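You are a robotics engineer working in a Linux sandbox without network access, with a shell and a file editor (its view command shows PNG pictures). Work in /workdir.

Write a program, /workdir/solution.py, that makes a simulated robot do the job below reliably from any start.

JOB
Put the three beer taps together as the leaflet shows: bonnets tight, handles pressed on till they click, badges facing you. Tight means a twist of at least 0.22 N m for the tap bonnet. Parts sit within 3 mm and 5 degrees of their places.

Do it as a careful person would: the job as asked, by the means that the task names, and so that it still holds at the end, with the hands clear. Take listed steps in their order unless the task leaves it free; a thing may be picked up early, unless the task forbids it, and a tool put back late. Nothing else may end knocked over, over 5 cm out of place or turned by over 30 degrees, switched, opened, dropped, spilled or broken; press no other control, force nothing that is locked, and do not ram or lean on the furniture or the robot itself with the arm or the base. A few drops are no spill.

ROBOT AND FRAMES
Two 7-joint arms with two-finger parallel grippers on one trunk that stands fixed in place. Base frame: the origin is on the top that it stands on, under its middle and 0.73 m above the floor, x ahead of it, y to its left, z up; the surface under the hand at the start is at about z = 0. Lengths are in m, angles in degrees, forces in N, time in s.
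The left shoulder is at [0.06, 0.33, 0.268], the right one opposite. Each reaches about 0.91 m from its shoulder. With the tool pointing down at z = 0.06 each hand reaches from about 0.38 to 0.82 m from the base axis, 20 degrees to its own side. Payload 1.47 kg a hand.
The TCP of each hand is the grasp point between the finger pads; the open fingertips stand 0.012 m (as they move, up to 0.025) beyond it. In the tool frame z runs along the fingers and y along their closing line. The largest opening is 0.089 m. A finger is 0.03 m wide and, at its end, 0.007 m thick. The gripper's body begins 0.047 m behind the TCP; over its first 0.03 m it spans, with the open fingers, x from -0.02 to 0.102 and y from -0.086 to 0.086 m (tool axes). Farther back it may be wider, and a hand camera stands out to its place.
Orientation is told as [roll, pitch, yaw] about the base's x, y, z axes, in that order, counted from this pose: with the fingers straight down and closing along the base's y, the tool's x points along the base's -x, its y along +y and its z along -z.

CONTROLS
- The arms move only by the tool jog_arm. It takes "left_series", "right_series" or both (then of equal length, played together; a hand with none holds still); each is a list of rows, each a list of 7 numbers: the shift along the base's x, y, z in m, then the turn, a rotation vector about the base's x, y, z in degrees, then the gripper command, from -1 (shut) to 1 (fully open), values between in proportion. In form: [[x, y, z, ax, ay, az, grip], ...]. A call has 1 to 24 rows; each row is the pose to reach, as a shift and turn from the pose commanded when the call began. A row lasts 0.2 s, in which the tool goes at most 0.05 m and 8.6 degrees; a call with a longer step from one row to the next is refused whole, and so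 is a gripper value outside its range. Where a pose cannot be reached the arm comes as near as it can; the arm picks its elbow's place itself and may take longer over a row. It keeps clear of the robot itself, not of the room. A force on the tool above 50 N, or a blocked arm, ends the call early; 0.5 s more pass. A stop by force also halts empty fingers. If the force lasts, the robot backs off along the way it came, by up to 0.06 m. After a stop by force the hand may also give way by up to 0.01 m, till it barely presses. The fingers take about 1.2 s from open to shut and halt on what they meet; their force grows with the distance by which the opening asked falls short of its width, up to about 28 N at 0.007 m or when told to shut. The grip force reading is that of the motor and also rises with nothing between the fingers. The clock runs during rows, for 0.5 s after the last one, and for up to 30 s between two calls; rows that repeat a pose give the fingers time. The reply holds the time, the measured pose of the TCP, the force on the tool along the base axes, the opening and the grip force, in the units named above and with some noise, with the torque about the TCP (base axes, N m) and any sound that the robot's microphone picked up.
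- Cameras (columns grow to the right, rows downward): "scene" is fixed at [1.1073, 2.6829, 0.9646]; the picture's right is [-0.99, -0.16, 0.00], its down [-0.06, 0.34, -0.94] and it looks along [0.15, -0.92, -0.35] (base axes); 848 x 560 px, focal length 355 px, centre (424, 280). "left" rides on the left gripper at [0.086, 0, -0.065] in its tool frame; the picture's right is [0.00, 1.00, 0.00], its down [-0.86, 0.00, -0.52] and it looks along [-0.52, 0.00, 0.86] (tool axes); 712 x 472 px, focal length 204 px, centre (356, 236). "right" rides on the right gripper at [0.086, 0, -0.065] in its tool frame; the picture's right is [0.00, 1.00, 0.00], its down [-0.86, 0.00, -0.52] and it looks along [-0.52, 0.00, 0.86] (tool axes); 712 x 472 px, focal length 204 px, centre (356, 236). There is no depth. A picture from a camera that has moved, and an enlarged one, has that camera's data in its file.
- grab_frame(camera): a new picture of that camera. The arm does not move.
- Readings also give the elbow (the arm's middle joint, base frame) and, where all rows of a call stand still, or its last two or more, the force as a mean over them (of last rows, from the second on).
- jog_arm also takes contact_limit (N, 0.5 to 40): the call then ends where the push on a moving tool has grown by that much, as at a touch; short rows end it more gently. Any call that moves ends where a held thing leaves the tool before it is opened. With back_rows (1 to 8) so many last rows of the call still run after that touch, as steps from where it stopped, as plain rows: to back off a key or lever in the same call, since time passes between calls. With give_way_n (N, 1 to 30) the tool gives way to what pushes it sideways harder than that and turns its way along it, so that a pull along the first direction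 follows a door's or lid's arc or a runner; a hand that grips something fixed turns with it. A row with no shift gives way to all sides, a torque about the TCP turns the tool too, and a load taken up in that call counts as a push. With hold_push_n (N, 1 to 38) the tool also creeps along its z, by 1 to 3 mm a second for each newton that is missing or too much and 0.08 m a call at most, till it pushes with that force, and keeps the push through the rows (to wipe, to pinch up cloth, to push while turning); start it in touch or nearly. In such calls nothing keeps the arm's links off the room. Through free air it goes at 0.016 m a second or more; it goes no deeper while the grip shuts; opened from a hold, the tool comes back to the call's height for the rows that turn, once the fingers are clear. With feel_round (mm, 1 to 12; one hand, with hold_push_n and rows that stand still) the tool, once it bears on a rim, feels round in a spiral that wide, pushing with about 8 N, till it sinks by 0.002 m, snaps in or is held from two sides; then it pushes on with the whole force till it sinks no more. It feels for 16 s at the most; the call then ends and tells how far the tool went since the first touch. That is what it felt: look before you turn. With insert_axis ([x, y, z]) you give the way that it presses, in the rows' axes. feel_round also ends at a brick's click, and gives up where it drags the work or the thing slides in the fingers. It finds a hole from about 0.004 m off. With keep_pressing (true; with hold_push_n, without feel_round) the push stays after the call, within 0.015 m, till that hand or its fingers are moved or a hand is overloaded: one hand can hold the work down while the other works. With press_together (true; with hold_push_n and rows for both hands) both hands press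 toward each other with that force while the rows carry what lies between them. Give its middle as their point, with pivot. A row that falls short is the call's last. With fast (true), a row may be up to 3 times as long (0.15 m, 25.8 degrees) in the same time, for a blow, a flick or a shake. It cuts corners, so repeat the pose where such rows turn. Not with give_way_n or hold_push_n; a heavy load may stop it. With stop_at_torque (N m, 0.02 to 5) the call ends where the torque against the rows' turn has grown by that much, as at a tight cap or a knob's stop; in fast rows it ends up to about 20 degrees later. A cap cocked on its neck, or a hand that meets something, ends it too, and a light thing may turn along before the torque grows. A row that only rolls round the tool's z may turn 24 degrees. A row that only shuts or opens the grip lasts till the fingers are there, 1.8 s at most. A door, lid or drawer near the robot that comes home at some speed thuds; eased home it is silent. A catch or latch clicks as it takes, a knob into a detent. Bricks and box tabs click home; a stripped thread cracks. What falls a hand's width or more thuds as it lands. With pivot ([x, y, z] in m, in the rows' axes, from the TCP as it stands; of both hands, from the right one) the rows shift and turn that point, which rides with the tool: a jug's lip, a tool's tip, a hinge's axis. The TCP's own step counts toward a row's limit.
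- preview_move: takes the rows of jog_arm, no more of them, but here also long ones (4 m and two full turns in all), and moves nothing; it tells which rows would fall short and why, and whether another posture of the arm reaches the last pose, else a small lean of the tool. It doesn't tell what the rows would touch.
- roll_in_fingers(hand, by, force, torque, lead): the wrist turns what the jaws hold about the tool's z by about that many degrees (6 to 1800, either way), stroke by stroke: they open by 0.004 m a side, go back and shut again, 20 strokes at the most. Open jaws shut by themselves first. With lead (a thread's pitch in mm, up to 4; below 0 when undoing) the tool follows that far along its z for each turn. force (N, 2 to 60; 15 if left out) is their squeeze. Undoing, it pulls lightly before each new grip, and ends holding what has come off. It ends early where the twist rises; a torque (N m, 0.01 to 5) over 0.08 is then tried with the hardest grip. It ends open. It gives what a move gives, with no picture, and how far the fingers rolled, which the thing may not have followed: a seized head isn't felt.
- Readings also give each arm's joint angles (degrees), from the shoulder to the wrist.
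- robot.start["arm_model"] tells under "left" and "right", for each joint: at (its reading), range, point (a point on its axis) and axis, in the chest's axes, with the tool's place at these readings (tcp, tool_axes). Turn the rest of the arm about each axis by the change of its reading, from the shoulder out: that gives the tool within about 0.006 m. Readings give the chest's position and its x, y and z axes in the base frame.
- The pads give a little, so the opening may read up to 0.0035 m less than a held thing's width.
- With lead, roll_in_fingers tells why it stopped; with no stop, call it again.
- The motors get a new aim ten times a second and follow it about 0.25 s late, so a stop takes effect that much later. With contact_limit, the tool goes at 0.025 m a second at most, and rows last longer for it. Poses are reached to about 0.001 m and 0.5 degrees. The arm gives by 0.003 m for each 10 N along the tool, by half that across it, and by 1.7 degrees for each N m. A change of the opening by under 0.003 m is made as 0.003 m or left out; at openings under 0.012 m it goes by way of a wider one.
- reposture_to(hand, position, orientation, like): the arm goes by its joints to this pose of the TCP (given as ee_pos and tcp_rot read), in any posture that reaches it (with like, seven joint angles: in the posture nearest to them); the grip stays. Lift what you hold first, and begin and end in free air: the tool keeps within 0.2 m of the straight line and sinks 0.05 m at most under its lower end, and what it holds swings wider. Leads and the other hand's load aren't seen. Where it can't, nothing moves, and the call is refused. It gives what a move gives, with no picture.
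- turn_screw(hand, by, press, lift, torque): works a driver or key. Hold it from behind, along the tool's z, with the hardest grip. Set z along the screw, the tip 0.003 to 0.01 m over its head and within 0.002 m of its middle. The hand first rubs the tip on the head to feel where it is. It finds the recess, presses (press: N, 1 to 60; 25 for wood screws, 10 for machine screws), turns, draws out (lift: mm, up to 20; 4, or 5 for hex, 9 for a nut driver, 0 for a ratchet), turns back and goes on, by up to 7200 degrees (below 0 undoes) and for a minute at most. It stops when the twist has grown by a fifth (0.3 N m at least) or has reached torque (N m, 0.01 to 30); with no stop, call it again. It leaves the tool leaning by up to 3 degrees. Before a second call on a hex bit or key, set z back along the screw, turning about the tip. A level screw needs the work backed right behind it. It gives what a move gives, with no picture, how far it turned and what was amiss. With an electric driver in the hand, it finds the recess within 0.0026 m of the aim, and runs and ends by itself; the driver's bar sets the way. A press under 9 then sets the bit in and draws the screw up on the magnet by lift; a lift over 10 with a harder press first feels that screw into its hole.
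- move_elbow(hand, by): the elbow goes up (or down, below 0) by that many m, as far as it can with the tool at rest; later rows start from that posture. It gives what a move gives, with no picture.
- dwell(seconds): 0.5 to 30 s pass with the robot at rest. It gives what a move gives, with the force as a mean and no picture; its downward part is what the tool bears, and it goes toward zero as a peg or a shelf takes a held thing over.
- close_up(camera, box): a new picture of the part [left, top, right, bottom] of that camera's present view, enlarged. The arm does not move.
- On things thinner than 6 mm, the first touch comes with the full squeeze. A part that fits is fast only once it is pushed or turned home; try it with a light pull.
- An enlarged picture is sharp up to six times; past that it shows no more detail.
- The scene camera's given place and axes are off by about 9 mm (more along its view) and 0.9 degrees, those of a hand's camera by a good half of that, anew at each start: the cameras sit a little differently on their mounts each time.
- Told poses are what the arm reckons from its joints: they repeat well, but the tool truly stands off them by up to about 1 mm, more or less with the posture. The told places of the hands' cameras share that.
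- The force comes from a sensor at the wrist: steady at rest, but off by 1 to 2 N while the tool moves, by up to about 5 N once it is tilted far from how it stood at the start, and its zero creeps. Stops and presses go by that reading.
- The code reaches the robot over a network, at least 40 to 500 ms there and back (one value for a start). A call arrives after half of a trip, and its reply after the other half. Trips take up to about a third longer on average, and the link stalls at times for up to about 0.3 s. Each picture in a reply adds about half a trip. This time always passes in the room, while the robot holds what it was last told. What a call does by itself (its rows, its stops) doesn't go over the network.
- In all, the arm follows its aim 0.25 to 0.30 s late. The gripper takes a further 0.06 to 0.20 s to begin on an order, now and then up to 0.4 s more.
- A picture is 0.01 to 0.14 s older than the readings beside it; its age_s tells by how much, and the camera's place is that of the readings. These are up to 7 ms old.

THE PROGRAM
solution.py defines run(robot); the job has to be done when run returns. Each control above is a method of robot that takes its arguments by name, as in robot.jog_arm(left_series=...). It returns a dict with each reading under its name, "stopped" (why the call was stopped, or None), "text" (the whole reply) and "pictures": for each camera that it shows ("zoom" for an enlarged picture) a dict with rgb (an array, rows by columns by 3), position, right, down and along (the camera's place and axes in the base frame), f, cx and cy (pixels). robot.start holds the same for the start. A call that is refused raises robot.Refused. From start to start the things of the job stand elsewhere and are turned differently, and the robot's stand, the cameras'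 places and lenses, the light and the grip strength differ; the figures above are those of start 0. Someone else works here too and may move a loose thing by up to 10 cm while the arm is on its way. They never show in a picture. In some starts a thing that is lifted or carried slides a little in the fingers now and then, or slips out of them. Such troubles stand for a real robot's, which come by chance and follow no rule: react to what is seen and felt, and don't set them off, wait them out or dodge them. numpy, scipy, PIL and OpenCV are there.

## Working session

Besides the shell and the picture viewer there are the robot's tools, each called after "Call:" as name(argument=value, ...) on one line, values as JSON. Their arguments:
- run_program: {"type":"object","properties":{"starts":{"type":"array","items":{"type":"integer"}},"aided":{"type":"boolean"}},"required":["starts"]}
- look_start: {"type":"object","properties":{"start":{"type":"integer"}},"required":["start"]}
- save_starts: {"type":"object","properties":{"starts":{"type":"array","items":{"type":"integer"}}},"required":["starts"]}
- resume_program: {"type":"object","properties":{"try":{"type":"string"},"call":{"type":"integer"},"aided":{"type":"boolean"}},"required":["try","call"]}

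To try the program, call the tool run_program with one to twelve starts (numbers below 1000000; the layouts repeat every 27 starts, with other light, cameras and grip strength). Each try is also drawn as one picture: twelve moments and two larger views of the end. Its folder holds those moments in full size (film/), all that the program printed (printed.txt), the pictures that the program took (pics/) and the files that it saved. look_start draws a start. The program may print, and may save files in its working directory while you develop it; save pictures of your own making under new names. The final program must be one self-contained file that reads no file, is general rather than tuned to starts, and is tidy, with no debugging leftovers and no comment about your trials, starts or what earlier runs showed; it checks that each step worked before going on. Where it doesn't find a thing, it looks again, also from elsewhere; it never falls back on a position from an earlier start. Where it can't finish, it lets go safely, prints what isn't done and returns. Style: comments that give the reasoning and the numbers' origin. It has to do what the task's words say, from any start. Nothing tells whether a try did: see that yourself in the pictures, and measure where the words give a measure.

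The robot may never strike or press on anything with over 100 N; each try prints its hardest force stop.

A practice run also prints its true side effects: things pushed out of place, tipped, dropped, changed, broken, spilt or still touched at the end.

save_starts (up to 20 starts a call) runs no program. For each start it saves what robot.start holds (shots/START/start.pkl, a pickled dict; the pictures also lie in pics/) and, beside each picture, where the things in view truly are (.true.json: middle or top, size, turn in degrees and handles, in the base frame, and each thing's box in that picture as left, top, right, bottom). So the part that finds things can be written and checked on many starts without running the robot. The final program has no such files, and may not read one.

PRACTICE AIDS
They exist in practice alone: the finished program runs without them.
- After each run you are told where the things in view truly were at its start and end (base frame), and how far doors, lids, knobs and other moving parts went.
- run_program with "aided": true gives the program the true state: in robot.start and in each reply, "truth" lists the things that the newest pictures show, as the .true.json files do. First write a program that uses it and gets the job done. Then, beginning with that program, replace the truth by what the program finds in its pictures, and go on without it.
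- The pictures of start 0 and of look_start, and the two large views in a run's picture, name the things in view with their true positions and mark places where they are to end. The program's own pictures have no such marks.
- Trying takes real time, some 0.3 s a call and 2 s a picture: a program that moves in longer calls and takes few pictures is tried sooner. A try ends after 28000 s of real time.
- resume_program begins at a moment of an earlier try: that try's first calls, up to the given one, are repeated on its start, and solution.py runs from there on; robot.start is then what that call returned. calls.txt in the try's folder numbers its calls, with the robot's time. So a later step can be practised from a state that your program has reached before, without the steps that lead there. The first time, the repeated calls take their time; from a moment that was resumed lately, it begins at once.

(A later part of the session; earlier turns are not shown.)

```bash
cd /workdir && cat dev/src/6_plan.py
```

```text
# ------------------------------------------------------------------------------------------------
# Where to take hold
# ------------------------------------------------------------------------------------------------

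# For each kind of part, in the leaflet's order: its width in the fingers, their opening before
# they close, the fingertips' height above its foot, and its foot's height above the tap's rim
# when it is home. Long parts are held above what goes into the tap; short ones as low as can be.
Fit = collections.namedtuple('Fit', 'width opening grip_height seat')
FITS = {
    'piston': Fit(0.0087, 0.03, 0.043, -0.03),
    'seal': Fit(0.0213, 0.036, 0.0, 0.0),
    'bonnet': Fit(0.035, 0.05, 0.0, -0.0085),
    'collar': Fit(0.02, 0.034, 0.0, 0.0125),
    'handle': Fit(0.0244, 0.042, 0.043, 0.0255),
    'badge': Fit(0.008, 0.024, 0.06, -0.0055),
}
FLOOR_GAP = 0.0022  # under the fingertips: the error of the arm and of a part's measured height


def upright_lean(held):
    """The lean of the hand at which a part with this pose in the tool stands upright."""
    return float(np.degrees(np.arctan2(-held.axes[0, 2], -held.axes[2, 2])))


def standing_grasps(space, part):
    """The stances that take an upright part with room to spare, the best first."""
    fit, foot = FITS[part.kind], part.pose.place
    points = space.obstacles(part)
    if foot[2] < BOARD / 2:
        # On the bare counter the fingertips go lower than the boards are thick.
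        points = np.vstack([points, space.edges])
    if part.kind == 'badge':
        # By its faces, with the print on the tool's y side.
        yaws = [wrapped(heading(part.pose.axes[:, 0]) - 90, outward(foot))]
    else:
        yaws = outward(foot) + np.arange(-90, 91, 15)
    rated = []
    for yaw, lean in itertools.product(yaws, range(-10, 41, 5)):
        axes, slope = Stance(foot, yaw, lean).axes, np.radians(abs(lean))
        # A leaning fingertip takes the part nearer its lower corner, which stays off the board.
        along = 0.0075 * np.clip(lean / 15, -1, 1)
        height = max(fit.grip_height, FLOOR_GAP + (0.015 - abs(along)) * np.sin(slope))
        grasp = Stance(foot + height * UP - axes @ [along, 0, fingertip(fit.width)], yaw, lean)
        way = [grasp, grasp.backed(0.02), grasp.backed(0.04), grasp.shifted(0.03 * UP)]
        clear = min(clearance(stance, points, fit.opening) for stance in way)
        if clear > 0.002:
            # 2 mm more room is worth 10 degrees of lean, or 60 of yaw away from the taps' yaw.
            rated.append((abs(lean) / 10 + abs(yaw - outward(foot) + 20) / 60
                          - min(clear, MARGIN) / 0.002, grasp))
    return [grasp for _, grasp in sorted(rated, key=lambda option: option[0])]


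# ------------------------------------------------------------------------------------------------
# Standing a fallen part up
# ------------------------------------------------------------------------------------------------

# On the counter the hand can lean this far before its body or its camera comes down on it. That
# is a quarter turn in all, so a part that is upside down takes two rounds.
LEAN_BACK, LEAN_FORWARD = -55, 35

PLAY = 0.012  # how much wider than a fallen part the fingers open: it is found to within 2 mm

# By how much a part may be off upright, and off lying, and still drop into that rest when it is
# let go: about half of the angle at which it would tip over its edge.
SLACK = {'piston': (8, 25), 'seal': (33, 11), 'bonnet': (29, 15), 'collar': (29, 15),
         'handle': (5.5, 25), 'badge': (2.5, 35)}

# The stretches of its axis by which a long part can be taken, as heights above its foot.
STRETCHES = {'piston': [(0.002, 0.028), (0.034, 0.075)], 'handle': [(0.05, 0.078), (0.002, 0.024)]}


class Pinch(collections.namedtuple('Pinch', 'on_faces width points')):
    """How two fingers close on a part: on its faces or else on its round flank, its width there,
    and points midway between the touches, each of which stands for 2 mm of hold."""

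    def opening(self):
        return min(self.width + PLAY, FULL_OPENING)


# How to take a part: the stance, the pinch, and the shift that gets it clear. For a fallen part
# also the lean at which to set it down, and the rounds that it still needs then.
Way = collections.namedtuple('Way', 'grasp pinch out next_lean rounds', defaults=(0, 0))


def round_axis(part):
    """The axis about which a part is round; that of a badge runs through its faces."""
    return part.pose.axes[:, 0 if part.kind == 'badge' else 2]


def upright_pinch(kind):
    return Pinch(kind == 'badge', FITS[kind].width, np.zeros((1, 3)))


def pinches(part):
    shape = part.shape
    if part.kind == 'badge':
        middle = shape.middle * UP
        through = np.linspace(-0.0035, 0.0035, 5)[:, None] * [1, 0, 0]
        return [Pinch(False, 2 * shape.radius, middle + through),
                Pinch(True, 0.008, middle + circle(0.02, 0, 16)[0][:, [2, 0, 1]])]
    found = []
    for low, high in STRETCHES.get(part.kind, [(0.0005, shape.height - 0.0005)]):
        heights = np.arange(high, low, -0.002)
        width = 2 * np.interp(heights, shape.heights, shape.radii).mean()
        found.append(Pinch(False, width, heights[:, None] * UP))
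    # By its end faces, much of their rim must be on the pads, or it would tip between them.
    rim = circle(0.9 * shape.radii[[0, -1]].min(), shape.height / 2, 5)[0]
    return found + [Pinch(True, shape.height, rim)]


def squared_up(part, tool, pinch):
    """A part as it is in the tool once the fingers have closed on it: midway between them, and
    flat against them."""
    axis, centre = round_axis(part) @ tool.axes, pinch.points.mean(axis=0)
    flat = unit(axis * ([0, 1, 0] if pinch.on_faces else [1, 0, 1]))
    axes = turn(np.degrees(np.cross(axis, flat))) @ tool.axes.T @ part.pose.axes
    place = tool.inner(part.pose.outer(centre)) * [1, 0, 1] - axes @ centre
    return Part(part.kind, part.colour, Pose(place, axes))


def best_rest(held, doubt):
    """The lean at which to let go of a held part, the rounds still needed, and the risk of it.

    doubt is by how many degrees the part may sit otherwise in the fingers than is thought.
    """
    leans = np.arange(LEAN_BACK, LEAN_FORWARD + 0.5)
    ups = np.c_[-np.sin(np.radians(leans)), 0 * leans, -np.cos(np.radians(leans))]
    tilts = np.degrees(np.arccos(np.clip(ups @ held.pose.axes[:, 2], -1, 1)))
    slant = np.degrees(np.arccos(np.clip(abs(ups @ round_axis(held)), 0, 1)))
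    upright, lying = SLACK[held.kind]
    # A seal and a collar are the same both ways up.
    misfits = [(slant if held.kind in ('seal', 'collar') else tilts, upright),
               (slant if held.kind == 'badge' else 90 - slant, lying)]
    misfits += [(180 - tilts, upright)] * (held.kind == 'bonnet')
    for rounds, (misfit, slack) in enumerate(misfits):
        risk = ((misfit + doubt) / slack) ** 2
        # Where the lean makes little difference, the hand had best be upright.
        best = (risk + (leans / 150) ** 2).argmin()
        if risk[best] < 1:
            return leans[best], rounds, risk[best]
    return None


def finger_places(part, frame, points, next_lean):
    """Places for the middle of the fingertips on a part, in a frame at its middle, with merits.

    The fingertips stay off the floor, and as far as they can also off that on which the part is
    to be set down at next_lean. The best place of each stretch and depth is given.
    """
    points, skin = frame.inner(part.pose.outer(points)), frame.inner(part.surface())
    x, z = np.mgrid[-34:35, -22:32].reshape(2, -1, 1) / 1000

    def spare(lean):
        up = Stance(UP, 0, lean).axes[2]
        return (x * up[0] + z * up[2] - 0.015 * abs(up[0]) - (skin @ up).min())[:, 0]

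    # The pad is 0.03 m wide and as long; a point counts in full from 3 mm inside its edge.
    inside = np.minimum(0.015 - abs(points[:, 0] - x), 0.015 - abs(points[:, 2] - z + 0.015))
    hold = 0.002 * np.clip(inside / 0.003, 0, 1).sum(axis=1)
    # What the fingertips stand out below it, the part will drop when it is let go.
    drop = np.maximum(0.001 - spare(next_lean), 0) / SLACK[part.kind][0]
    merit = np.minimum(hold, 0.012) / 0.005 - drop / 0.00015 - 10 * np.hypot(x, z - 0.008)[:, 0]
    height, x, z = spare(frame.lean), x[:, 0], z[:, 0]
    found = set()
    # Beside a board or a peg the fingertips may have to stay higher.
    for side, rise in itertools.product(range(-32, 33, 8), (0, 0.004, BOARD)):
        fits = (abs(x - side / 1000) < 0.0045) & (height > FLOOR_GAP + rise) & (hold > 0.0035) & (drop < 0.0003)
        if fits.any():
            found.add(np.where(fits, merit, -np.inf).argmax())
    return [(np.array([x[k], 0, z[k]]), merit[k]) for k in found]


def way_out(part, grasp, opening, points):
    """The shift along which the hand comes to a fallen part and takes it away, with the room that
    it has: along the fingers, straight up, or from under something toward the wrist's side."""
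    back = -grasp.axes[:, 2]
    # A peg on which the part has come down is no obstacle to lifting it.
    others = points[part.shape.distance(part.pose.inner(points)) > 0.001]
    others = others[np.linalg.norm(others - part.middle(), axis=1) < 0.1]
    for way in (back, UP, unit(unit(back * [1, 1, 0]) + 0.2 * UP)):
        shifts = np.array([0.006, 0.015, 0.025, 0.035, 0.045])[:, None] * way
        stances = [grasp.shifted(shift) for shift in shifts]
        if (all(part.shape.distance(part.pose.inner(others - shift)).min(initial=1) > 0
                for shift in shifts)
                and all(gap(s.inner(part.surface()), hand_boxes(opening)) > 0.002 for s in stances)):
            room = min(clearance(stance, points, opening) for stance in stances)
            if room > 0.001:
                return shifts[-1], room
    return None, 0.0


def fallen_grasps(part, points, leans=range(-70, 41, 5)):
    """Ways to take a part that rests anyhow and to bring it nearer to upright, the best first."""
    rated, axis = [], round_axis(part)
    points = points[np.linalg.norm(points - part.middle(), axis=1) < 0.33]
    for pinch, swing in itertools.product(pinches(part), range(0, 360, 10)):
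        middle = part.pose.outer(pinch.points.mean(axis=0))
        # Counted from the part's own heading, so that one yaw is just square to it.
        yaw = wrapped(heading(part.pose.axes[:, 2]) + swing, outward(middle))
        along = np.degrees(np.arcsin(min(abs(axis @ turn(yaw * UP)[:, 1]), 1)))
        askew = 90 - along if pinch.on_faces else along
        for lean in leans if askew < 15 else ():
            frame = Stance(middle, yaw, lean)
            held = squared_up(part, frame, pinch)
            rest = comfortable(frame) and best_rest(held, 0.3 * askew)
            for place, merit in finger_places(part, frame, pinch.points, rest[0]) if rest else ():
                tcp = place - fingertip(pinch.width) * UP
                # The fingers must close on this width, and not on a thicker place beside it.
                if gap(held.surface() - tcp, hand_boxes(pinch.width + 0.004)) > 0.0004:
                    # A round saved outweighs all else; 5 mm of hold are worth 10 degrees askew.
                    cost = (5 * rest[1] + 2 * rest[2] + askew / 10 - merit + abs(lean) / 120
                            + abs(yaw - outward(middle)) / 180)
                    grasp = Stance(frame.outer(tcp), yaw, lean)
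                    rated.append((cost, Way(grasp, pinch, None, *rest[:2])))
    found = []
    for cost, way in sorted(rated, key=lambda option: option[0]):
        # So are 2 mm of room, up to 6 mm. With all of that, the rest can do no better than these.
        if len(found) >= 6 and cost - 3 > found[5][0]:
            break
        openings = way.pinch.width, way.pinch.opening()
        room = min(clearance(way.grasp, points, opening) for opening in openings)
        if room > 0.001:
            out, more = way_out(part, way.grasp, openings[1], points)
            if out is not None:
                found.append((cost - min(room, more, 0.006) / 0.002, way._replace(out=out)))
                found.sort(key=lambda option: option[0])
    return [way for _, way in found[:6]]


def settled(part, rounds):
    """A part as it comes to rest on the counter, when let go near the rest that it is meant for."""
    axis, middle = round_axis(part), part.middle()
    level = (part.kind == 'badge') != (rounds == 1)
    swing = np.cross(axis, unit(axis * ([1, 1, 0] if level else [0, 0, 1])))
    axes = turn(unit(swing) * np.degrees(np.arcsin(norm(swing)))) @ part.pose.axes
    if rounds == 0:
        axes = turn(heading(axes[:, 0]) * UP)
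    foot = (middle - axes[:, 2] * part.shape.height / 2)[:2]
    return Part(part.kind, part.colour, Pose([*foot, -(part.shape.skin @ axes[2]).min()], axes))


def gets_on(part, swing, rounds, points):
    """Whether a part that is let go, and swings by so much as it settles, can be got further up."""
    axes, middle = turn(swing * UP), part.middle()
    pose = Pose(middle + axes @ (part.pose.place - middle), axes @ part.pose.axes)
    ways = fallen_grasps(Part(part.kind, part.colour, pose), points, (LEAN_BACK, LEAN_FORWARD))
    return any(way.rounds < rounds for way in ways)


def resting_stances(space, held, way, spots, points):
    """Stances that set a part, taken in this way, down on a spot where it can be taken again."""
    tip = corners(hand_boxes(way.pinch.width)[0])
    for spot, swing in itertools.product(spots, sorted(range(-135, 136, 30), key=abs)):
        stance = Stance(np.zeros(3), outward(spot) + swing, way.next_lean)
        skin = stance.outer(held.surface())
        centre = (skin.min(axis=0) + skin.max(axis=0)) / 2
        lowest = min(skin[:, 2].min(), stance.outer(tip)[:, 2].min())
        stance = stance.shifted(spot - [*centre[:2], lowest])
        resting = settled(Part(held.kind, held.colour, stance @ held.pose), way.rounds)
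        # The fingertips may come right down to the counter here, since it is found by touch.
        stances = [stance.shifted(0.003 * UP), stance.backed(0.05), stance.shifted(0.035 * UP)]
        if (resting.shape.distance(resting.pose.inner(points)).min() > 0.008
                and all(clearance(s, points, way.pinch.opening()) > 0.004 for s in stances)):
            # A badge must be graspable whichever of its faces turns out to bear the print.
            reverse = Part(held.kind, held.colour, resting.pose @ HALF_TURN)
            if (all(gets_on(resting, swing, way.rounds, points) for swing in (-12, 12))
                    if way.rounds else all(standing_grasps(space, p) for p in (resting, reverse))):
                yield stance
```

```bash
cd /workdir && sed -n 1,380p dev/src/7_job.py
```

```text
# ------------------------------------------------------------------------------------------------
# The job
# ------------------------------------------------------------------------------------------------

# Middle and half size of the counter within the left arm's reach, where the font and the parts
# must be, and of the wider stretch over which a part that falls may roll.
WORK_AREA = (0.3, 0.62), (0.19, 0.46)
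COUNTER = (0.32, 0.56), (0.18, 0.56)
# Middles of the patches in which the work area is looked at from closer by.
PATCHES = [(x, y) for x in (0.4, 0.28) for y in (0.6, 0.87, 0.33)]

# Views (x, y, z, yaw, lean) over the work area from above all that stands there. They differ in
# yaw as much as in place, which the calibration needs. The second lot is for a second try.
VIEWS = ([(0.33, 0.72, 0.33, -10, 0), (0.3, 0.55, 0.3, -90, 0), (0.3, 0.4, 0.27, -170, 12),
          (0.4, 0.35, 0.3, -180, 0), (0.4, 0.6, 0.3, -180, 15), (0.27, 0.64, 0.3, -180, -10),
          (0.4, 0.8, 0.3, -180, 0), (0.27, 0.88, 0.27, -180, 0), (0.3, 0.8, 0.3, -240, 0)],
         [(0.3, 0.75, 0.28, -150, 0), (0.3, 0.62, 0.28, -210, 0), (0.33, 0.5, 0.28, -150, 0)])

FULL_PUSH = 39  # push fits take up to about 35 N; at 50 N the arm stops by itself
TIGHT = 0.3     # N m: the 0.22 asked for, with room for the error of the reading


class Tap:
    def __init__(self, name, rim, socket):
        self.name, self.rim, self.socket = name, rim, socket
        self.stem = rim + STEM_TOP * UP
        self.colour = None
        self.to_do = list(FITS)

    def mouth(self, kind):
        """Where the foot of a part of this kind first meets the tap."""
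        return {'piston': self.rim, 'badge': self.socket.place}.get(kind, self.stem)

    def part(self, kind):
        """The part of this kind as it sits when it is home."""
        foot = np.r_[self.mouth(kind)[:2], self.rim[2] + FITS[kind].seat]
        colour = self.colour if kind in ('handle', 'badge') else None
        return Part(kind, colour, Pose(foot, self.socket.axes))


class Job:
    def __init__(self, robot):
        self.hand = Hand(robot)
        self.space = Space(self.hand)
        self.taps = []
        self.front = 0.0        # the yaw that has the camera in front of the font
        self.views = []         # the wide views: stances, with the pictures first taken from them
        self.latest = []        # the newest pictures from these stances
        self.gone = []          # parts as they stood in those first pictures
        self.missing = None     # a part that has gone astray and is yet to be searched for
        self.taken_at = None    # the grasp with which the held part was taken

    # ---- the first look ----

    def calibrate(self, shots):
        self.hand.mount = find_mount(shots)
        print('mount', self.hand.mount.place * 1000, turn_between(np.eye(3), self.hand.mount.axes))  #dbg
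        for shot in shots:
            shot.correct(self.hand.mount)

    def survey(self):
        """Calibrate the camera, and find the font, the parts and the taps' colours."""
        hand = self.hand
        for views in VIEWS:
            for *place, yaw, lean in views:
                hand.untwist()
                hand.go(Stance(place, yaw, lean), 0.045)
                self.views.append((hand.stance, hand.look()))
            self.latest = [shot for _, shot in self.views]
            self.calibrate(self.latest)
            font = find_font(self.latest, *WORK_AREA)
            if font:
                break
        else:
            raise Trouble('the font was not found')
        self.space.fixed = font_surface(font)
        self.front = wrapped(heading(font.axes[:, 0]) - 180, outward(font.place))
        self.take_stock(self.latest + self.measure_taps(font), *WORK_AREA, [BOARD])
        for patch in PATCHES:
            # What has been overlooked would be in the hand's way.
            if len(self.space.loose) < len(FITS) * len(self.taps):
                self.scan(patch)
        self.space.fixed = np.vstack([self.space.fixed, *map(stand_surface, self.space.loose)])
        grid = level_grid(*COUNTER, BOARD, 0.003)
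        self.space.edges = grid[flat_edges(self.latest, grid)]
        self.read_leaflet(font)

    def measure_taps(self, font):
        """Measure rims and sockets from close by; gives the wide pictures taken on the way."""
        hand = self.hand
        near, wide = [], []
        # The same yaws as in placing, so that what is left of the camera's error is the same too.
        for x, y, z, swing, lean in ((-0.03, 0.05, 0.2, -60, 0), (-0.02, 0.06, 0.2, 0, 0),
                                     (-0.02, -0.06, 0.2, 0, 0), (0.08, 0, 0.2, 0, 20),
                                     (-0.03, -0.05, 0.22, 90, 0), (-0.1, 0, 0.23, 90, 0)):
            self.space.travel(Stance(font.outer([x, y, z]), self.front + swing, lean))
            near.append((swing, hand.look(font.outer([-SOCKET_BACK / 2, 0, RIM]), 0.11)))
            if swing == 0:
                wide.append(hand.look())
        self.calibrate(self.latest + wide + [shot for _, shot in near])
        for name, y in (('left', -PITCH), ('middle', 0), ('right', PITCH)):
            rim, _ = refined([shot for swing, shot in near if swing == 0], 'rim',
                             font @ Pose([0, y, RIM]))
            socket = Pose(rim.place + font.axes @ [-SOCKET_BACK, 0, SOCKET_TOP - RIM], font.axes)
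            socket, _ = refined([shot for swing, shot in near if swing >= 0], 'socket', socket, FINE)
            print('tap', rim.place * 1000, socket.place * 1000)  #dbg
            self.taps.append(Tap(name, rim.place, Pose(socket.place, font.axes)))
        return wide

    def read_leaflet(self, font):
        for x, y, lean in ((-0.07, 0.06, 15), (-0.08, 0.13, 10), (-0.04, 0, 25), (-0.06, -0.05, 15)):
            with contextlib.suppress(Trouble):
                self.space.travel(Stance(font.outer([x, y, 0.24]), self.front, lean))
                shot = self.hand.look(font.outer([-0.17, y + 0.02, 0.07]), 0.1)
                colours = read_colours(shot, font)
                print('colours', colours)  #dbg
                if colours:
                    for tap, colour in zip(self.taps, colours):
                        tap.colour = colour
                    return

    def take_stock(self, shots, middle, half, floors):
        """Replace what was known of the upright parts in an area by what the pictures show."""
        def within(parts):
            return [part for part in parts
                    if not part.fallen() and (abs(part.pose.place[:2] - middle) < half).all()]

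        for kind in FITS:
            for colour in COLOURS if kind in ('handle', 'badge') else [None]:
                old = within(self.stock(kind, colour))
                new = within(find_parts(shots, kind, colour, middle, half, floors))
                # While one is unaccounted for, those that were not seen again are kept clear of.
                stale = [part for part in old if len(new) >= len(old)
                         or any(norm(part.middle() - other.middle()) < 0.012 for other in new)]
                self.space.loose = [part for part in self.space.loose if part not in stale] + new
        print('stock', len(self.space.loose), [(p.kind[:3], *map(int, p.pose.place * 1000), int(p.pose.tilt())) for p in within(self.space.loose)])  #dbg

    # ---- finding a part ----

    def stock(self, kind, colour):
        return [part for part in self.space.loose if (part.kind, part.colour) == (kind, colour)]

    def scan(self, middle):
        """Take stock anew within 0.13 m of a point: a thing may have been moved by 0.1 m."""
        target, shots = np.r_[middle[:2], 0.03], []
        for swing, side in ((40, 0.06), (0, 0), (-40, -0.06)):
            self.space.travel(self.space.viewpoint(target, outward(target) + swing, 0, 0.26, side))
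            shots.append(self.hand.look(target, 0.19))
        self.take_stock(shots, target[:2], (0.13, 0.13), (0, BOARD))

    def identify(self, kind, colour, spot):
        """Look closely for a part that rests in any way at a spot; gives it and its support."""
        shots = self.space.look_round(spot, 0.035 + 0.5 * SHAPES[kind].height)
        if len(shots) < 2:
            return None, 0.0
        known = [part.middle() for part in self.space.loose if part.kind == kind]
        pose, support = find_fallen(shots, kind, spot, known)
        part = Part(kind, colour, pose)
        # Steel mirrors what is round it, so its colour tells nothing; brass in shade shows little.
        hue, inside = colour or MATERIALS[kind], (part.surface() + part.middle()) / 2
        coloured = 1.0 if hue == 'grey' else filled(shots, hue, inside).mean()
        print('identify', kind, spot * 1000, part.middle() * 1000, 'tilt %.0f head %.0f support %.2f colour %.2f' % (pose.tilt(), heading(pose.axes[:, 2]), support, coloured), len(shots))  #dbg
        DEV(self, 'identify', part, (shots, spot))  #dbg
        new = all(norm(other.middle() - part.middle()) > 0.012 for other in self.space.loose)
        return part, support * (new and coloured > 0.08)

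    def likely_spots(self, colour):
        """Where a stray part was last known, then where the counter has changed since the start."""
        hints = [part.middle() for part in self.space.unsure]
        yield from hints
        self.space.set_opening(FULL_OPENING)
        self.latest = []
        for stance, _ in self.views:
            self.space.travel(stance)
            self.latest.append(self.hand.look())
        grid = level_grid(*COUNTER, 0.014, 0.002)
        first = [shot for _, shot in self.views]
        known = [part.surface() for part in self.gone + self.space.mounted]
        DEV(self, 'search', None, (first, self.latest, known))  #dbg
        for spot, _ in peaks(grid, stray_scores(first, self.latest, grid, known, colour), 0.04, 7):
            print('   spot', spot * 1000, '%.1f' % _)  #dbg
            if all(norm((spot - hint)[:2]) > 0.012 for hint in hints):
                yield spot

    def search(self, kind, colour):
        """Look for a stray part till it is found for sure; else take the best that was seen."""
        best, least = None, 0.46
        for spot in self.likely_spots(colour or MATERIALS[kind]):
            part, support = self.identify(kind, colour, spot)
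            if support > least:
                best, least = part, support
            if support > SURE_SUPPORT:
                break
        self.space.loose += [best] * (best is not None)
        self.missing, self.space.unsure = None, []

    def locate(self, kind, colour):
        """A loose part of this kind, stood up if need be and measured from close by, or None."""
        patches, searched, stuck = list(PATCHES), False, []
        for _ in range(24):
            known = self.stock(kind, colour)
            within_reach = [part for part in known if part not in stuck]
            if self.missing:
                searched |= self.missing.kind == kind
                self.search(self.missing.kind, self.missing.colour)
            elif within_reach:
                # A fallen part first; else the furthest, which leaves room for the near ones.
                part = max(within_reach,
                           key=lambda p: (p.fallen(), norm(p.pose.place[:2] - SHOULDER[:2])))
                if part.fallen() or not standing_grasps(self.space, part):
                    stuck += [part] * (not self.turn_over(part))
                elif not self.measure(part):
                    self.space.loose.remove(part)
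                    self.space.unsure = [part]
                    self.gone.append(part)
                    self.scan(part.pose.place)
                    if len(self.stock(kind, colour)) < len(known):
                        self.missing = part
                    else:
                        self.space.unsure = []
                elif not part.fallen():
                    return part
            elif patches and not known:
                self.scan(patches.pop(0))
            elif not (known or searched):
                self.missing = Part(kind, colour, None)
        return None

    def measure(self, part):
        """Measure an upright part from the side from which it is taken; False if it has gone."""
        grasp = standing_grasps(self.space, part)[0]
        shots = self.space.stereo(part.middle(), part.extent() + 0.008, grasp.yaw, grasp.lean)
        upright = Pose(part.pose.place, turn(heading(part.pose.axes[:, 0]) * UP))
        pose, support = in_stand(shots, part.kind, upright, ROUGH)
        print('located', part.kind, part.colour, pose.place * 1000, 'moved', (pose.place - part.pose.place) * 1000, 'tilt %.0f' % pose.tilt(), '%.2f' % support)  #dbg
        if support < LEAST_SUPPORT or norm(pose.place - part.pose.place) > 0.008:
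            return False
        part.pose = pose
        if part.kind == 'bonnet':
            # From further off, one that is upside down looks much the same.
            flipped = refined(shots, 'bonnet', pose @ Pose(part.shape.height * UP, FINGERS_DOWN))
            print('   flipped %.2f' % flipped[1])  #dbg
            part.pose = flipped[0] if flipped[1] > support else pose
        return True

    def shows_print(self, pose, swing):
        """Look at the x side of an upright badge, from swing degrees off its axis."""
        middle = pose.outer(SHAPES['badge'].middle * UP)
        yaw = wrapped(heading(pose.axes[:, 0]) + 180 + swing, outward(middle))
        self.space.travel(self.space.viewpoint(middle, yaw, 20, 0.17))
        return printed(self.hand.look(middle, 0.045), pose)

    def find_front(self, badge):
        """Turn a badge's frame so that its x is the way that the print faces."""
        back = badge.pose @ HALF_TURN
        for pose, swing in ((badge.pose, 0), (back, 50), (badge.pose, 40), (back, -50)):
            with contextlib.suppress(Trouble):
                if self.shows_print(pose, swing):
                    badge.pose = pose
                    return
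        raise Trouble('the print on the badge was not seen')

    # ---- taking and setting down ----

    def take(self, part, way, opening):
        """Close the fingers on a loose part."""
        hand, space, grasp = self.hand, self.space, way.grasp
        above = grasp.shifted(way.out)
        space.set_opening(opening)
        space.travel(above)
        # Someone may have moved it since it was measured.
        pose, support = fit_edges([hand.look(part.middle(), part.extent())], part.shape,
                                  lambda x: part.pose.shifted([*x, 0]), [0.002] * 2,
                                  (0.003, 0.0015, 0.001))
        print('last look', part.kind, (pose.place - part.pose.place) * 1000, '%.2f' % support)  #dbg
        if support < 0.25 or norm(pose.place - part.pose.place) > 0.004:
            raise Trouble(f'the {part.kind} is no longer where it was')
        if hand.move(grasp.shifted(0.002 * UP), contact_limit=4):
            print('touch', hand.pose.place - grasp.place, hand.push())  #dbg
            space.felt += [hand.pose.outer([x, y * (opening + 0.007), fingertip(opening)])
                           for x in (-0.012, 0, 0.012) for y in (-0.5, 0.5)]
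            hand.go(above, 0.01)
            raise Trouble(f'the fingers met something on their way to the {part.kind}')
        hand.settle(grasp)
        held = squared_up(part, hand.pose, way.pinch)
        # The rubber seal gets less than the full squeeze, so that it stays round.
        hand.grip(way.pinch.width - 0.005 if part.kind == 'seal' else 0)
        print('grip', part.kind, 'yaw %.0f lean %.0f' % (grasp.yaw, grasp.lean), hand.width, way.pinch.width, hand.reply['left_grip_force'], hand.force, hand.reply['left_joint angles'])  #dbg
        if abs(hand.width - way.pinch.width) > 0.003:
            hand.grip(opening)
            hand.go(above, 0.01)
            raise Trouble(f'the fingers did not close on the {part.kind}')
        space.held = held
        space.loose.remove(part)
        self.gone.append(part)
        self.taken_at, hand.holds = grasp, hand.width

    def pick(self, kind, colour):
        """Take a part of this kind, upright; gives whether there was one to be had."""
        hand, fit = self.hand, FITS[kind]
        self.space.set_opening(fit.opening)
        part = self.locate(kind, colour)
        if part is None:
            return False
        if kind == 'badge':
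            self.find_front(part)
        # The fingers come down over its foot, and open as much wider as its top leans aside.
        opening = fit.opening + 2 * part.shape.height * np.sin(np.radians(part.pose.tilt()))
        for grasp in standing_grasps(self.space, part)[:8]:
            # The approach starts where the fingertips are 0.018 m short of the part.
            back = fingertip(fit.width) - grasp.inner(part.surface())[:, 2].min() + 0.018
            if hand.reaches([grasp.backed(back), grasp]):
                self.take(part, Way(grasp, upright_pinch(kind), -back * grasp.axes[:, 2]), opening)
                # Slowly and straight up, till it is off its peg or out of its ring.
                hand.go(grasp.shifted(0.03 * UP), 0.006)
                return True
        raise Trouble(f'the {kind} cannot be reached')

    def let_go(self, lowest):
        """Lower the held part by touch, let go, and draw back; gives the part as it was left."""
        hand, space = self.hand, self.space
        hand.tare()
        hand.move(hand.stance.shifted((lowest - hand.stance.place[2]) * UP), contact_limit=3)
        print('set down', (hand.pose.place[2] - lowest) * 1000, hand.push(), hand.reply['left_joint angles'])  #dbg
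        hand.ease_off()
        part = Part(space.held.kind, space.held.colour, hand.pose @ space.held.pose)
        space.held = None
        hand.grip(min(hand.width + PLAY, FULL_OPENING))
        hand.go(hand.stance.backed(0.05), 0.01)
        return part

    def set_down(self, stance):
        self.space.travel(stance.shifted(0.035 * UP))
        return self.let_go(stance.place[2] - 0.004)

    def plain_spots(self, near):
        """Places on the counter or on a board with no edge nearby, the roomy and near ones first."""
        grid = level_grid(*COUNTER, 0, 0.002)
        plain = ~flat_edges(self.latest, grid)
        room = 0.002 * cv2.distanceTransform(plain.astype(np.uint8), cv2.DIST_L2, 5)
        # Well inside the work area, so that the part stays off the counter's edge and the leaning
        # hand off what else lies about.
        room *= (abs(grid[..., :2] - WORK_AREA[0]) < np.subtract(WORK_AREA[1], (0.07, 0.12))).all(axis=2)
        spots = [spot for spot in peaks(grid, room, 0.025, 120) if spot[1] > 0.02]
        spots.sort(key=lambda spot: norm(spot[0] - near) / 0.2 - min(spot[1], 0.05) / 0.01)
        return [spot for spot, _ in spots]

    def plan_move(self, part, ways, spots):
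        """The first of these ways to take a part after which it can be set down on one of the
        spots, with the stance for that; or None."""
        hand, space = self.hand, self.space
        known = space.obstacles(part)
        likely = np.vstack([known, space.edges])
        for way in ways:
            above, held = way.grasp.shifted(way.out), squared_up(part, way.grasp, way.pinch)
            if (hand.reaches([above, way.grasp])
                    and route(hand.stance, above, space.obstacles(), way.pinch.opening(), None)):
                for stance in itertools.islice(resting_stances(space, held, way, spots, likely), 4):
                    over = stance.shifted(0.035 * UP)
                    if (hand.reaches([over, stance])
                            and route(above, over, known, way.pinch.width, held)):
                        return part, way, stance
        return None

    def plan_turn(self, part):
        """How to bring a part up to a quarter turn nearer upright, or None."""
        known = self.space.obstacles(part)
        # Some of the edges are mere shadows. If they bar all ways, the touch has to tell.
        ways = (way for points in (np.vstack([known, self.space.edges]), known)
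                for way in fallen_grasps(part, points))
        return self.plan_move(part, ways, self.plain_spots(part.middle()))

    def plan_room(self, part):
        """How to stand the nearest badge aside, if the badges are what bars the way to a part."""
        def apart(place):
            return norm((place - part.middle())[:2])

        # The leaning hand takes up the counter to 0.2 m from its fingertips.
```

```bash
cd /workdir && sed -n 381,745p dev/src/7_job.py; cat dev/devtail.py
```

```text
        badges = [other for other in self.space.loose if other.kind == 'badge' and other is not part
                  and not other.fallen() and apart(other.middle()) < 0.2]
        if badges:
            self.space.felt = []  # it may have been one of them that the hand met
        if not (badges and fallen_grasps(part, self.space.obstacles(part, *badges))):
            return None
        badge = min(badges, key=lambda other: apart(other.middle()))
        if not (standing_grasps(self.space, badge) and self.measure(badge)):
            return None
        ways = [Way(grasp, upright_pinch('badge'), 0.045 * UP, grasp.lean)
                for grasp in standing_grasps(self.space, badge)[:4]]
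        spots = [spot for spot in self.plain_spots(badge.middle()) if apart(spot) > 0.22]
        return self.plan_move(badge, ways, spots)

    def turn_over(self, part):
        """Take a part that has fallen or is hard to get at, and set it down on a plain spot and
        nearer upright; or first make room for that. Gives whether there was a way to do either."""
        hand, space = self.hand, self.space
        hand.park_other()
        plan = self.plan_turn(part) or self.plan_room(part)
        if plan is None:
            print(f'A {part.kind} lies where the fingers cannot get at it.')
            return False
        part, way, stance = plan
        print('turn over', part.kind, 'tilt %.0f' % part.pose.tilt(), 'yaw %.0f lean %.0f -> %.0f' % (way.grasp.yaw, way.grasp.lean, way.next_lean), way.rounds, way.pinch.width, way.out * 1000, 'to', stance.place * 1000, stance.yaw)  #dbg
        try:
            self.take(part, way, way.pinch.opening())
            if hand.move(way.grasp.shifted(way.out), contact_limit=10):
                raise Trouble(f'the {part.kind} is caught on something')
            part = self.set_down(stance)
        except Trouble:
            # Held like this it cannot be put on, so it is laid down where the hand is.
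            if space.held and not hand.lost_hold():
                part = self.let_go(0.0)
            raise
        finally:
            space.loose = [other for other in space.loose if other is not part]
            self.missing, space.unsure = part, [part]
        return True

    # ---- putting on ----

    def measure_hold(self):
        """Look at the part in the fingers, where it may have slid."""
        hand, held = self.hand, self.space.held
        tool, axis = hand.pose, held.pose.axes[:, 2]
        shot = hand.look(tool.outer(held.middle() - 0.1 * held.shape.height * axis), held.extent())
        # It can only turn about the line along which the fingers close.
        pivot = held.pose.outer(0.058 * UP) if held.kind == 'piston' else held.middle()

        def posed(x):
            swing = turn([0, x[3], 0])
            return tool @ Pose(pivot + swing @ (held.pose.place - pivot) + x[:3],
                               swing @ held.pose.axes)

        pose, support = fit_edges([shot], held.shape, posed, [0.001, 0.0005, 0.002, 2],
                                  (0.003, 0.0015, 0.001, 0.0007))
        print('held', held.kind, 'shift', (tool.inner(pose.place) - held.pose.place) * 1000, '%.2f' % support, hand.width)  #dbg
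        if support > 0.6:
            held.pose = tool.inverse() @ pose

    def placing(self, foot):
        """The stance that stands the held part upright with its foot at this place."""
        held = self.space.held
        # A badge is held with its print on the tool's y side, which is to face the front.
        yaw = self.front + 90 * (held.kind == 'badge')
        lean = upright_lean(held.pose)
        return Stance(foot - Stance(foot, yaw, lean).axes @ held.pose.place, yaw, lean)

    def insert(self, mouth, seat):
        """Lower the held part into or over a mouth, on toward its seat while it goes freely."""
        hand, space = self.hand, self.space

        def entered():
            # On a rim the part reads up to 2 mm too deep, by the error of its hold.
            return mouth[2] - (hand.pose @ space.held.pose).place[2] > 0.003

        for spiral in (3, 5, 7):
            # High enough for a part that has slid down by a centimetre or two.
            space.travel(self.placing(mouth + 0.024 * UP))
            # The soft outlines of a handle and a badge tell less than the touch does.
            if space.held.kind not in ('handle', 'badge'):
                self.measure_hold()
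            DEV(self, 'held', space.held)  #dbg
            hand.settle(self.placing(mouth + 0.021 * UP))
            hand.tare()
            hand.move(self.placing(seat), contact_limit=3.5)
            print('down', space.held.kind, 'depth %.1f of %.1f' % ((mouth[2] - (hand.pose @ space.held.pose).place[2]) * 1000, (mouth[2] - seat[2]) * 1000), hand.push())  #dbg
            if not entered():
                # A chamfer leads it in under a little more push.
                hand.press(self.placing(mouth - 0.005 * UP).place[2], 8)
            if not entered():
                hand.ease_off()
                hand.feel_round(spiral)
                print('FELT', (hand.pose.place - self.placing(mouth).place) * 1000, hand.push(), hand.reply['stopped'] is None)  #dbg
            if entered():
                return
            hand.move(hand.stance.shifted(0.02 * UP))
        raise Trouble(f'the {space.held.kind} did not go on')

    def place(self, tap, part):
        """Put the held part on its tap, push it home and let go."""
        hand, kind = self.hand, part.kind
        self.insert(tap.mouth(kind), part.pose.place)
        home = self.placing(part.pose.place).place[2]
        if kind == 'seal':
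            # The stem keeps it round now, and drags on it with more than the light grip holds.
            hand.grip(0)
        if kind == 'bonnet':
            hand.press(home, 5)  # onto the start of its thread
        elif kind == 'handle':
            hand.press(home - 0.006, FULL_PUSH)
        elif kind == 'piston':
            hand.press(home - 0.003, FULL_PUSH, home + 0.002)
        else:
            hand.press(home - 0.003, 20, home + 0.0015)
        print('seated at', (hand.pose.place - self.placing(part.pose.place).place) * 1000, hand.push(), hand.clicks)  #dbg
        hand.ease_off()
        self.space.held = None
        self.space.mounted.append(part)
        hand.grip(FITS[kind].opening)

    def rise(self, tap, part):
        """Go straight up till the fingertips are 0.02 m above the tap."""
        hand = self.hand
        top = max(tap.stem[2], part.surface()[:, 2].max())
        hand.go(hand.stance.shifted(max(top + 0.045 - hand.pose.place[2], 0) * UP), 0.015)

    def lower_onto(self, tap, part, stance, opening):
        """Bring the empty fingers straight down to a stance at a tap, or till they touch."""
        hand = self.hand
        self.space.set_opening(opening)
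        top = max(tap.stem[2], part.surface()[:, 2].max())
        above = stance.shifted((top + 0.05 - stance.place[2]) * UP)
        self.space.travel(above)
        hand.settle(above)
        hand.tare()
        return hand.move(stance, contact_limit=4)

    def screw(self, tap, undo=0):
        """Screw a bonnet tight, in strokes of the wrist; the open fingers are round it already.

        With undo it is first backed off by that many strokes, to start its thread afresh.
        """
        hand, fit = self.hand, FITS['bonnet']
        # Joint 7 is then as far from its one end at a stroke's start as from the other at its end.
        start = Stance(tap.rim + 0.022 * UP, outward(tap.rim) + 80)
        end = Stance(start.place, start.yaw - 170)
        turned, snug = 0, False
        # The thread takes three turns, or seven strokes.
        for stroke in range(-undo, 14):
            hand.go(end if stroke < 0 else start)
            hand.tare()
            rest = hand.twist
            hand.grip(0)
            if abs(hand.width - fit.width) > 0.003:
                hand.grip(fit.opening)
                return False
            if stroke < 0:
                hand.jog(end.path_to(start.shifted(0.001 * UP), 1, 15))
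            elif snug:
                # In small steps from a fresh grip, since the twist now rises 0.04 N m a degree.
                while hand.twist - rest < TIGHT and hand.stance.yaw > start.yaw - 40:
                    hand.jog([Stance(start.place, hand.stance.yaw - 2)])
                print('twist %.2f' % (hand.twist - rest), turned, start.yaw - hand.stance.yaw)  #dbg
                snug = hand.twist - rest >= TIGHT
                if snug:
                    hand.ease_off()
                    hand.grip(fit.opening)
                    return True
            else:
                # A light push till the thread has taken; then the hand just follows its pitch.
                if turned < 300:
                    hand.press(start.place[2] - 0.006, 5)
                else:
                    hand.jog([start.shifted(-0.0012 * UP)])
                # A stop takes 0.25 s to act, so the last turn is made slowly.
                rows = hand.stance.path_to(Stance(hand.stance.place, end.yaw), 1,
                                           23 if turned < 800 else 9)
                snug = bool(hand.jog(rows, stop_at_torque=0.18))
                turned += start.yaw - hand.stance.yaw
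            hand.ease_off()
            hand.grip(fit.opening)
        return False

    def inspect(self, tap, part):
        """Look at a part on its tap; gives its pose, or None if it is not there."""
        kind, home = part.kind, part.pose
        if kind == 'piston':
            kind, home = 'stem', Pose(tap.rim + STEM_TOP * UP)
        # It may have stuck anywhere on its way down.
        way = tap.mouth(part.kind)[2] - part.pose.place[2]
        starts = [(rise, 0) for rise in np.arange(0, way + 0.003, 0.005)]
        # A badge can lean by 4 degrees in its slot.
        starts += [(0, -3.5), (0, 3.5)] * (kind == 'badge')
        for swing, lean in ((0, 0), (-30, 15)):
            if kind in ('handle', 'badge'):
                yaw = self.front + (90 + swing) * (kind == 'badge') + swing * (kind == 'handle')
                shots = self.space.stereo(part.middle() + 0.01 * UP, 0.055, yaw, lean, 0.18)
            else:
                shots = self.space.stereo(tap.stem - 0.02 * UP, 0.04, self.front + swing, lean, 0.17)
            pose, support = max((leaning(shots, kind, home.shifted(rise * UP), tilt)
                                 for rise, tilt in starts), key=lambda fit: fit[1])
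            print('check', kind, (pose.place - home.place) * 1000, 'tilt %.1f' % pose.tilt(), '%.2f' % support)  #dbg
            DEV(self, 'check', part, (shots, tap))  #dbg
            if support > LEAST_SUPPORT:
                if part.kind not in ('handle', 'badge'):
                    # The stem moves a little as the parts go on; the next is aimed at it afresh.
                    stem, support = refined(shots, 'stem', pose if kind == 'stem' else Pose(tap.stem))
                    if support > 0.6:
                        tap.stem = stem.place
                return Pose(part.pose.place + pose.place - home.place, pose.axes)
        return None

    def push_home(self, tap, part, proud):
        """Press a part that stands proud with the fingertips; they straddle the stem if need be."""
        hand = self.hand
        opening = 0.013 if part.kind in ('seal', 'collar') else 0.0
        top = part.pose.outer((part.shape.height + fingertip(opening)) * UP)
        raised = Part(part.kind, part.colour, part.pose.shifted(max(proud, 0) * UP))
        self.lower_onto(tap, raised, Stance(top, self.front + 90 * (part.kind == 'badge')), opening)
        hand.press(top[2] - 0.004, FULL_PUSH)
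        print('pushed home', (hand.pose.place - top) * 1000, hand.push(), hand.clicks)  #dbg
        hand.ease_off()

    def straighten(self, tap, badge):
        """Take a leaning badge again, stand it on its foot, and let go gently."""
        hand, fit = self.hand, FITS['badge']
        grasp = Stance(badge.pose.outer((fit.grip_height + fingertip(fit.width)) * UP),
                       self.front + 90)
        if not self.lower_onto(tap, badge, grasp, fit.opening):
            hand.grip(0)
            hand.press(grasp.place[2] - 0.003, 6)
            hand.ease_off()
            hand.grip(0.013)
            hand.grip(fit.opening)

    def put_right(self, tap, part, seen):
        """Deal with a part that is on its tap but not yet home; gives whether it is now fast."""
        proud = seen.place[2] - part.pose.place[2]
        if part.kind == 'bonnet':
            grasp = Stance(tap.rim + 0.022 * UP, outward(tap.rim))
            if self.lower_onto(tap, part, grasp, FITS['bonnet'].opening):
                return False
            # One that sticks high up is cocked on its thread.
            return self.screw(tap, undo=3 * bool(proud > 0.002))
        if part.kind == 'badge' and proud < 0.002:
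            self.straighten(tap, part)
        else:
            self.push_home(tap, part, proud)
        return True

    def regroup(self, part):
        """After trouble: let go of what is not held for sure, and get clear of the work."""
        hand, space = self.hand, self.space
        if space.held and hand.lost_hold():
            lost, space.held = space.held, None
            foot = (hand.pose @ lost.pose).place
            if lost.kind == part.kind and norm((foot - part.pose.place)[:2]) < 0.012:
                space.mounted.append(part)  # it may have dropped into its place: look there first
            else:
                # Just lifted, it mostly drops back to where it stood, which shows as no change.
                near = norm((foot - self.gone[-1].middle())[:2]) < 0.06
                self.missing, space.unsure = lost, self.gone[-1:] * near
        if not space.held:
            hand.grip(min(max(hand.opening, hand.width + 0.014), FULL_OPENING))
        hand.move(hand.stance.shifted(np.clip(0.27 - hand.pose.place[2], 0, 0.04) * UP),
                  contact_limit=8)

    def mount(self, kind, tap):
        """Put one part on a tap and see that it is home; gives whether it is."""
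        hand, space, part = self.hand, self.space, tap.part(kind)
        # What was left astray at the tap before stays in the way, and may do for this one.
        space.loose += space.unsure
        space.unsure = [other for other in self.stock(kind, part.colour) if other.fallen()][:1]
        # It is looked at anew, since what it leant on may have gone.
        space.loose = [other for other in space.loose if other not in space.unsure]
        self.missing, space.felt = next(iter(space.unsure), None), []
        fast, mended = False, 0
        for _ in range(9):
            try:
                print('=====', kind, tap.name, hand.reply['time'])  #dbg
                DEV(self, 'mount', part, tap)  #dbg
                if part not in space.mounted:
                    if not (space.held or self.pick(kind, part.colour)):
                        return False
                    clicks = hand.clicks
                    self.place(tap, part)
                    fast = self.screw(tap) if kind == 'bonnet' else (
                        kind != 'handle' or hand.clicks > clicks)
                    self.rise(tap, part)
                seen = self.inspect(tap, part)
                if seen is None:
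                    space.mounted.remove(part)
                    self.missing = part
                    continue
                # The job allows 3 mm and 5 degrees. The first look leaves a millimetre for its
                # own error; what has been put right once need only be within the limits.
                off = norm(seen.outer(part.shape.height / 2 * UP) - part.middle())
                proud = seen.place[2] - part.pose.place[2]
                if fast and (off < 0.003 and seen.tilt() < 4.5 if mended or kind == 'bonnet'
                             else proud < 0.002 and seen.tilt() < 2):
                    return kind != 'badge' or any(self.shows_print(seen, s) for s in (35, -35))
                if mended == 3:
                    return False
                mended += 1
                fast = self.put_right(tap, part, seen)
                self.rise(tap, part)
            except Trouble as trouble:
                print(f'{kind} of the {tap.name} tap: {trouble}')
                DEV(self, 'trouble', part)  #dbg
                self.regroup(part)
        return False

    # ---- the whole ----

    def put_back(self):
        """Return a part that could not be put on to where it was taken from."""
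        if self.space.held:
            self.space.loose.append(self.set_down(self.taken_at))

    def work(self):
        self.survey()
        # A handle or a badge that cannot be got at may come free as the others are put on.
        for kind in [*FITS, 'handle', 'badge']:
            if kind == 'handle' and self.taps[0].colour is None:
                raise Trouble('the colours could not be read from the leaflet')
            for tap in self.taps:
                if tap.to_do[:1] == [kind]:
                    if self.mount(kind, tap):
                        tap.to_do.remove(kind)
                    self.put_back()

    def finish(self):
        """Leave the hand empty and well above the work."""
        hand = self.hand
        with contextlib.suppress(Trouble, Blocked):
            self.put_back()
        with contextlib.suppress(Trouble, Blocked):
            if self.space.held:
                # There is no way back, so it is let go on whatever is right under it.
                self.let_go(0.0)
            hand.grip(min(max(hand.opening, hand.width + PLAY), FULL_OPENING))
            hand.go(hand.stance.shifted(max(0.32 - hand.pose.place[2], 0) * UP))


def run(robot):
    job = Job(robot)
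    try:
        job.work()
    except (Trouble, Blocked) as trouble:
        print(f'Stopped: {trouble}')
    job.finish()
    for tap in job.taps:
        if tap.to_do:
            print(f'Not done on the {tap.name} tap: {", ".join(tap.to_do)}.')
    if len(job.taps) < 3:
        print('Not done: no part has been put on.')
    elif not any(tap.to_do for tap in job.taps):
        print('All three taps are put together.')

# ---------------- development harness (not part of the final program) ----------------
import pickle, time as _time, traceback, os, copy
np.set_printoptions(precision=2, suppress=True, linewidth=250)
_LOG = []
def _things():
    for e in _LOG[::-1]:
        tr = e[2].get('truth')
        if tr: return tr['things'] if isinstance(tr, dict) else tr
    return []
def _plain(o):
    if isinstance(o, Shot): return dict(_c='Shot', **{k: _plain(v) for k, v in o.__dict__.items() if k not in ('soft', 'hidden')})
    if isinstance(o, Part): return dict(_c='Part', kind=o.kind, colour=o.colour, pose=_plain(o.pose))
    if isinstance(o, (Pose, Tap)): return dict(_c=type(o).__name__, **{k: _plain(v) for k, v in o.__dict__.items()})
    if isinstance(o, (list, tuple)): return [_plain(v) for v in o]
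    if isinstance(o, dict): return {k: _plain(v) for k, v in o.items()}
    return o
def _rich(o):
    if isinstance(o, list): return [_rich(v) for v in o]
    if isinstance(o, dict):
        d = {k: _rich(v) for k, v in o.items()}
        if '_c' not in d: return d
        c = globals()[d.pop('_c')]
        if c is Part: return Part(**d)
        x = c.__new__(c); x.__dict__.update(d)
        if c is Shot:
            x.soft = cv2.GaussianBlur(16 * np.sqrt(x.rgb.astype(np.float32) + 4), (0, 0), 0.7); x.hidden = x.covered(x.fingers)
        return x
    return o
def _save(name, o): pickle.dump(_plain(o), open(name + '.pkl', 'wb'))
def _ncalls(): return len([e for e in _LOG if e[0] != 'dev'])
def DEV(job, what, part, extra=None):
    n = _ncalls()
    if what == 'mount':
        if not os.path.exists('views.pkl'): _save('views', job.views)
        skip = ('hand', 'space', 'views', 'latest', 'robot', 'reply')
        _LOG.append(('dev', dict(what=what, n=n, kind=part.kind, tap=extra.name, state=copy.deepcopy(_plain([{k: v for k, v in o.__dict__.items() if k not in skip} for o in (job, job.hand, job.space)]))), {}))
    elif what == 'trouble':
        job.hand.look()
        print('     at', job.hand.pose.place * 1000, job.hand.width, 'call', n)
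        for t in _things():
            if part.kind in t['name']: print('     truth', t['name'], t['centre'], 'tilt', t['tilt'], 'yaw', t.get('yaw'))
    elif what == 'search': _save(f'search{n}', extra)
    elif what in ('identify', 'check'):
        near = [t for t in _things() if part.kind in t['name'] and norm(t['centre'] - part.middle()) < 0.06]
        if what == 'identify':
            _save(f'identify{n}', (*extra, part, near))
            for t in near: print('     truth', t['centre'], 'tilt', t['tilt'], 'yaw', t.get('yaw'))
        else: _LOG.append(('dev', dict(what=what, n=n, part=_plain(part), tap=copy.deepcopy(_plain(extra[1])), truth=near), {}))
    elif what == 'held':
        c = job.hand.pose.outer(part.middle())
        for t in _things():
            if part.kind in t['name'] and norm(t['centre'] - c) < 0.03: print('     truth-minus-belief', (t['centre'] - c) * 1000, 'tilt', t['tilt'])
class _Spy:
    def __init__(s, r): s._r = r; s.start = r.start; s.Refused = r.Refused
    def __getattr__(s, name):
        def call(**kw):
            t = _time.time(); rep = getattr(s._r, name)(**kw); rep['real'] = _time.time() - t; rep['pics'] = list(rep.get('pictures', {}))
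            _LOG.append((name, kw, {k: v for k, v in rep.items() if k != 'pictures'}))
            if name == 'jog_arm':
                if 'heard' in rep['text'] and 'snap' not in rep['text']: print('   HEARD', [l for l in rep['text'].split('\n') if 'heard' in l])
                if 'out of reach' in rep['text']: print('   SHORT', [l for l in rep['text'].split('\n') if 'out of reach' in l])
                if rep['left_elbow'][0] < -0.125 or abs(rep['left_joint angles'][2]) > 62 or rep['left_joint angles'][0] > 36: print('   ELBOW', rep['left_elbow'], rep['left_ee_pos'], rep['left_joint angles'])
            return rep
        return call
_run = run
def run(robot):
    t = _time.time()
    try: _run(_Spy(robot))
    except Exception: traceback.print_exc(file=__import__('sys').stdout)
    finally:
        pickle.dump(_LOG, open('log.pkl', 'wb'))
        print('real time %.0f' % (_time.time() - t)); print(' ' * 1500)
```

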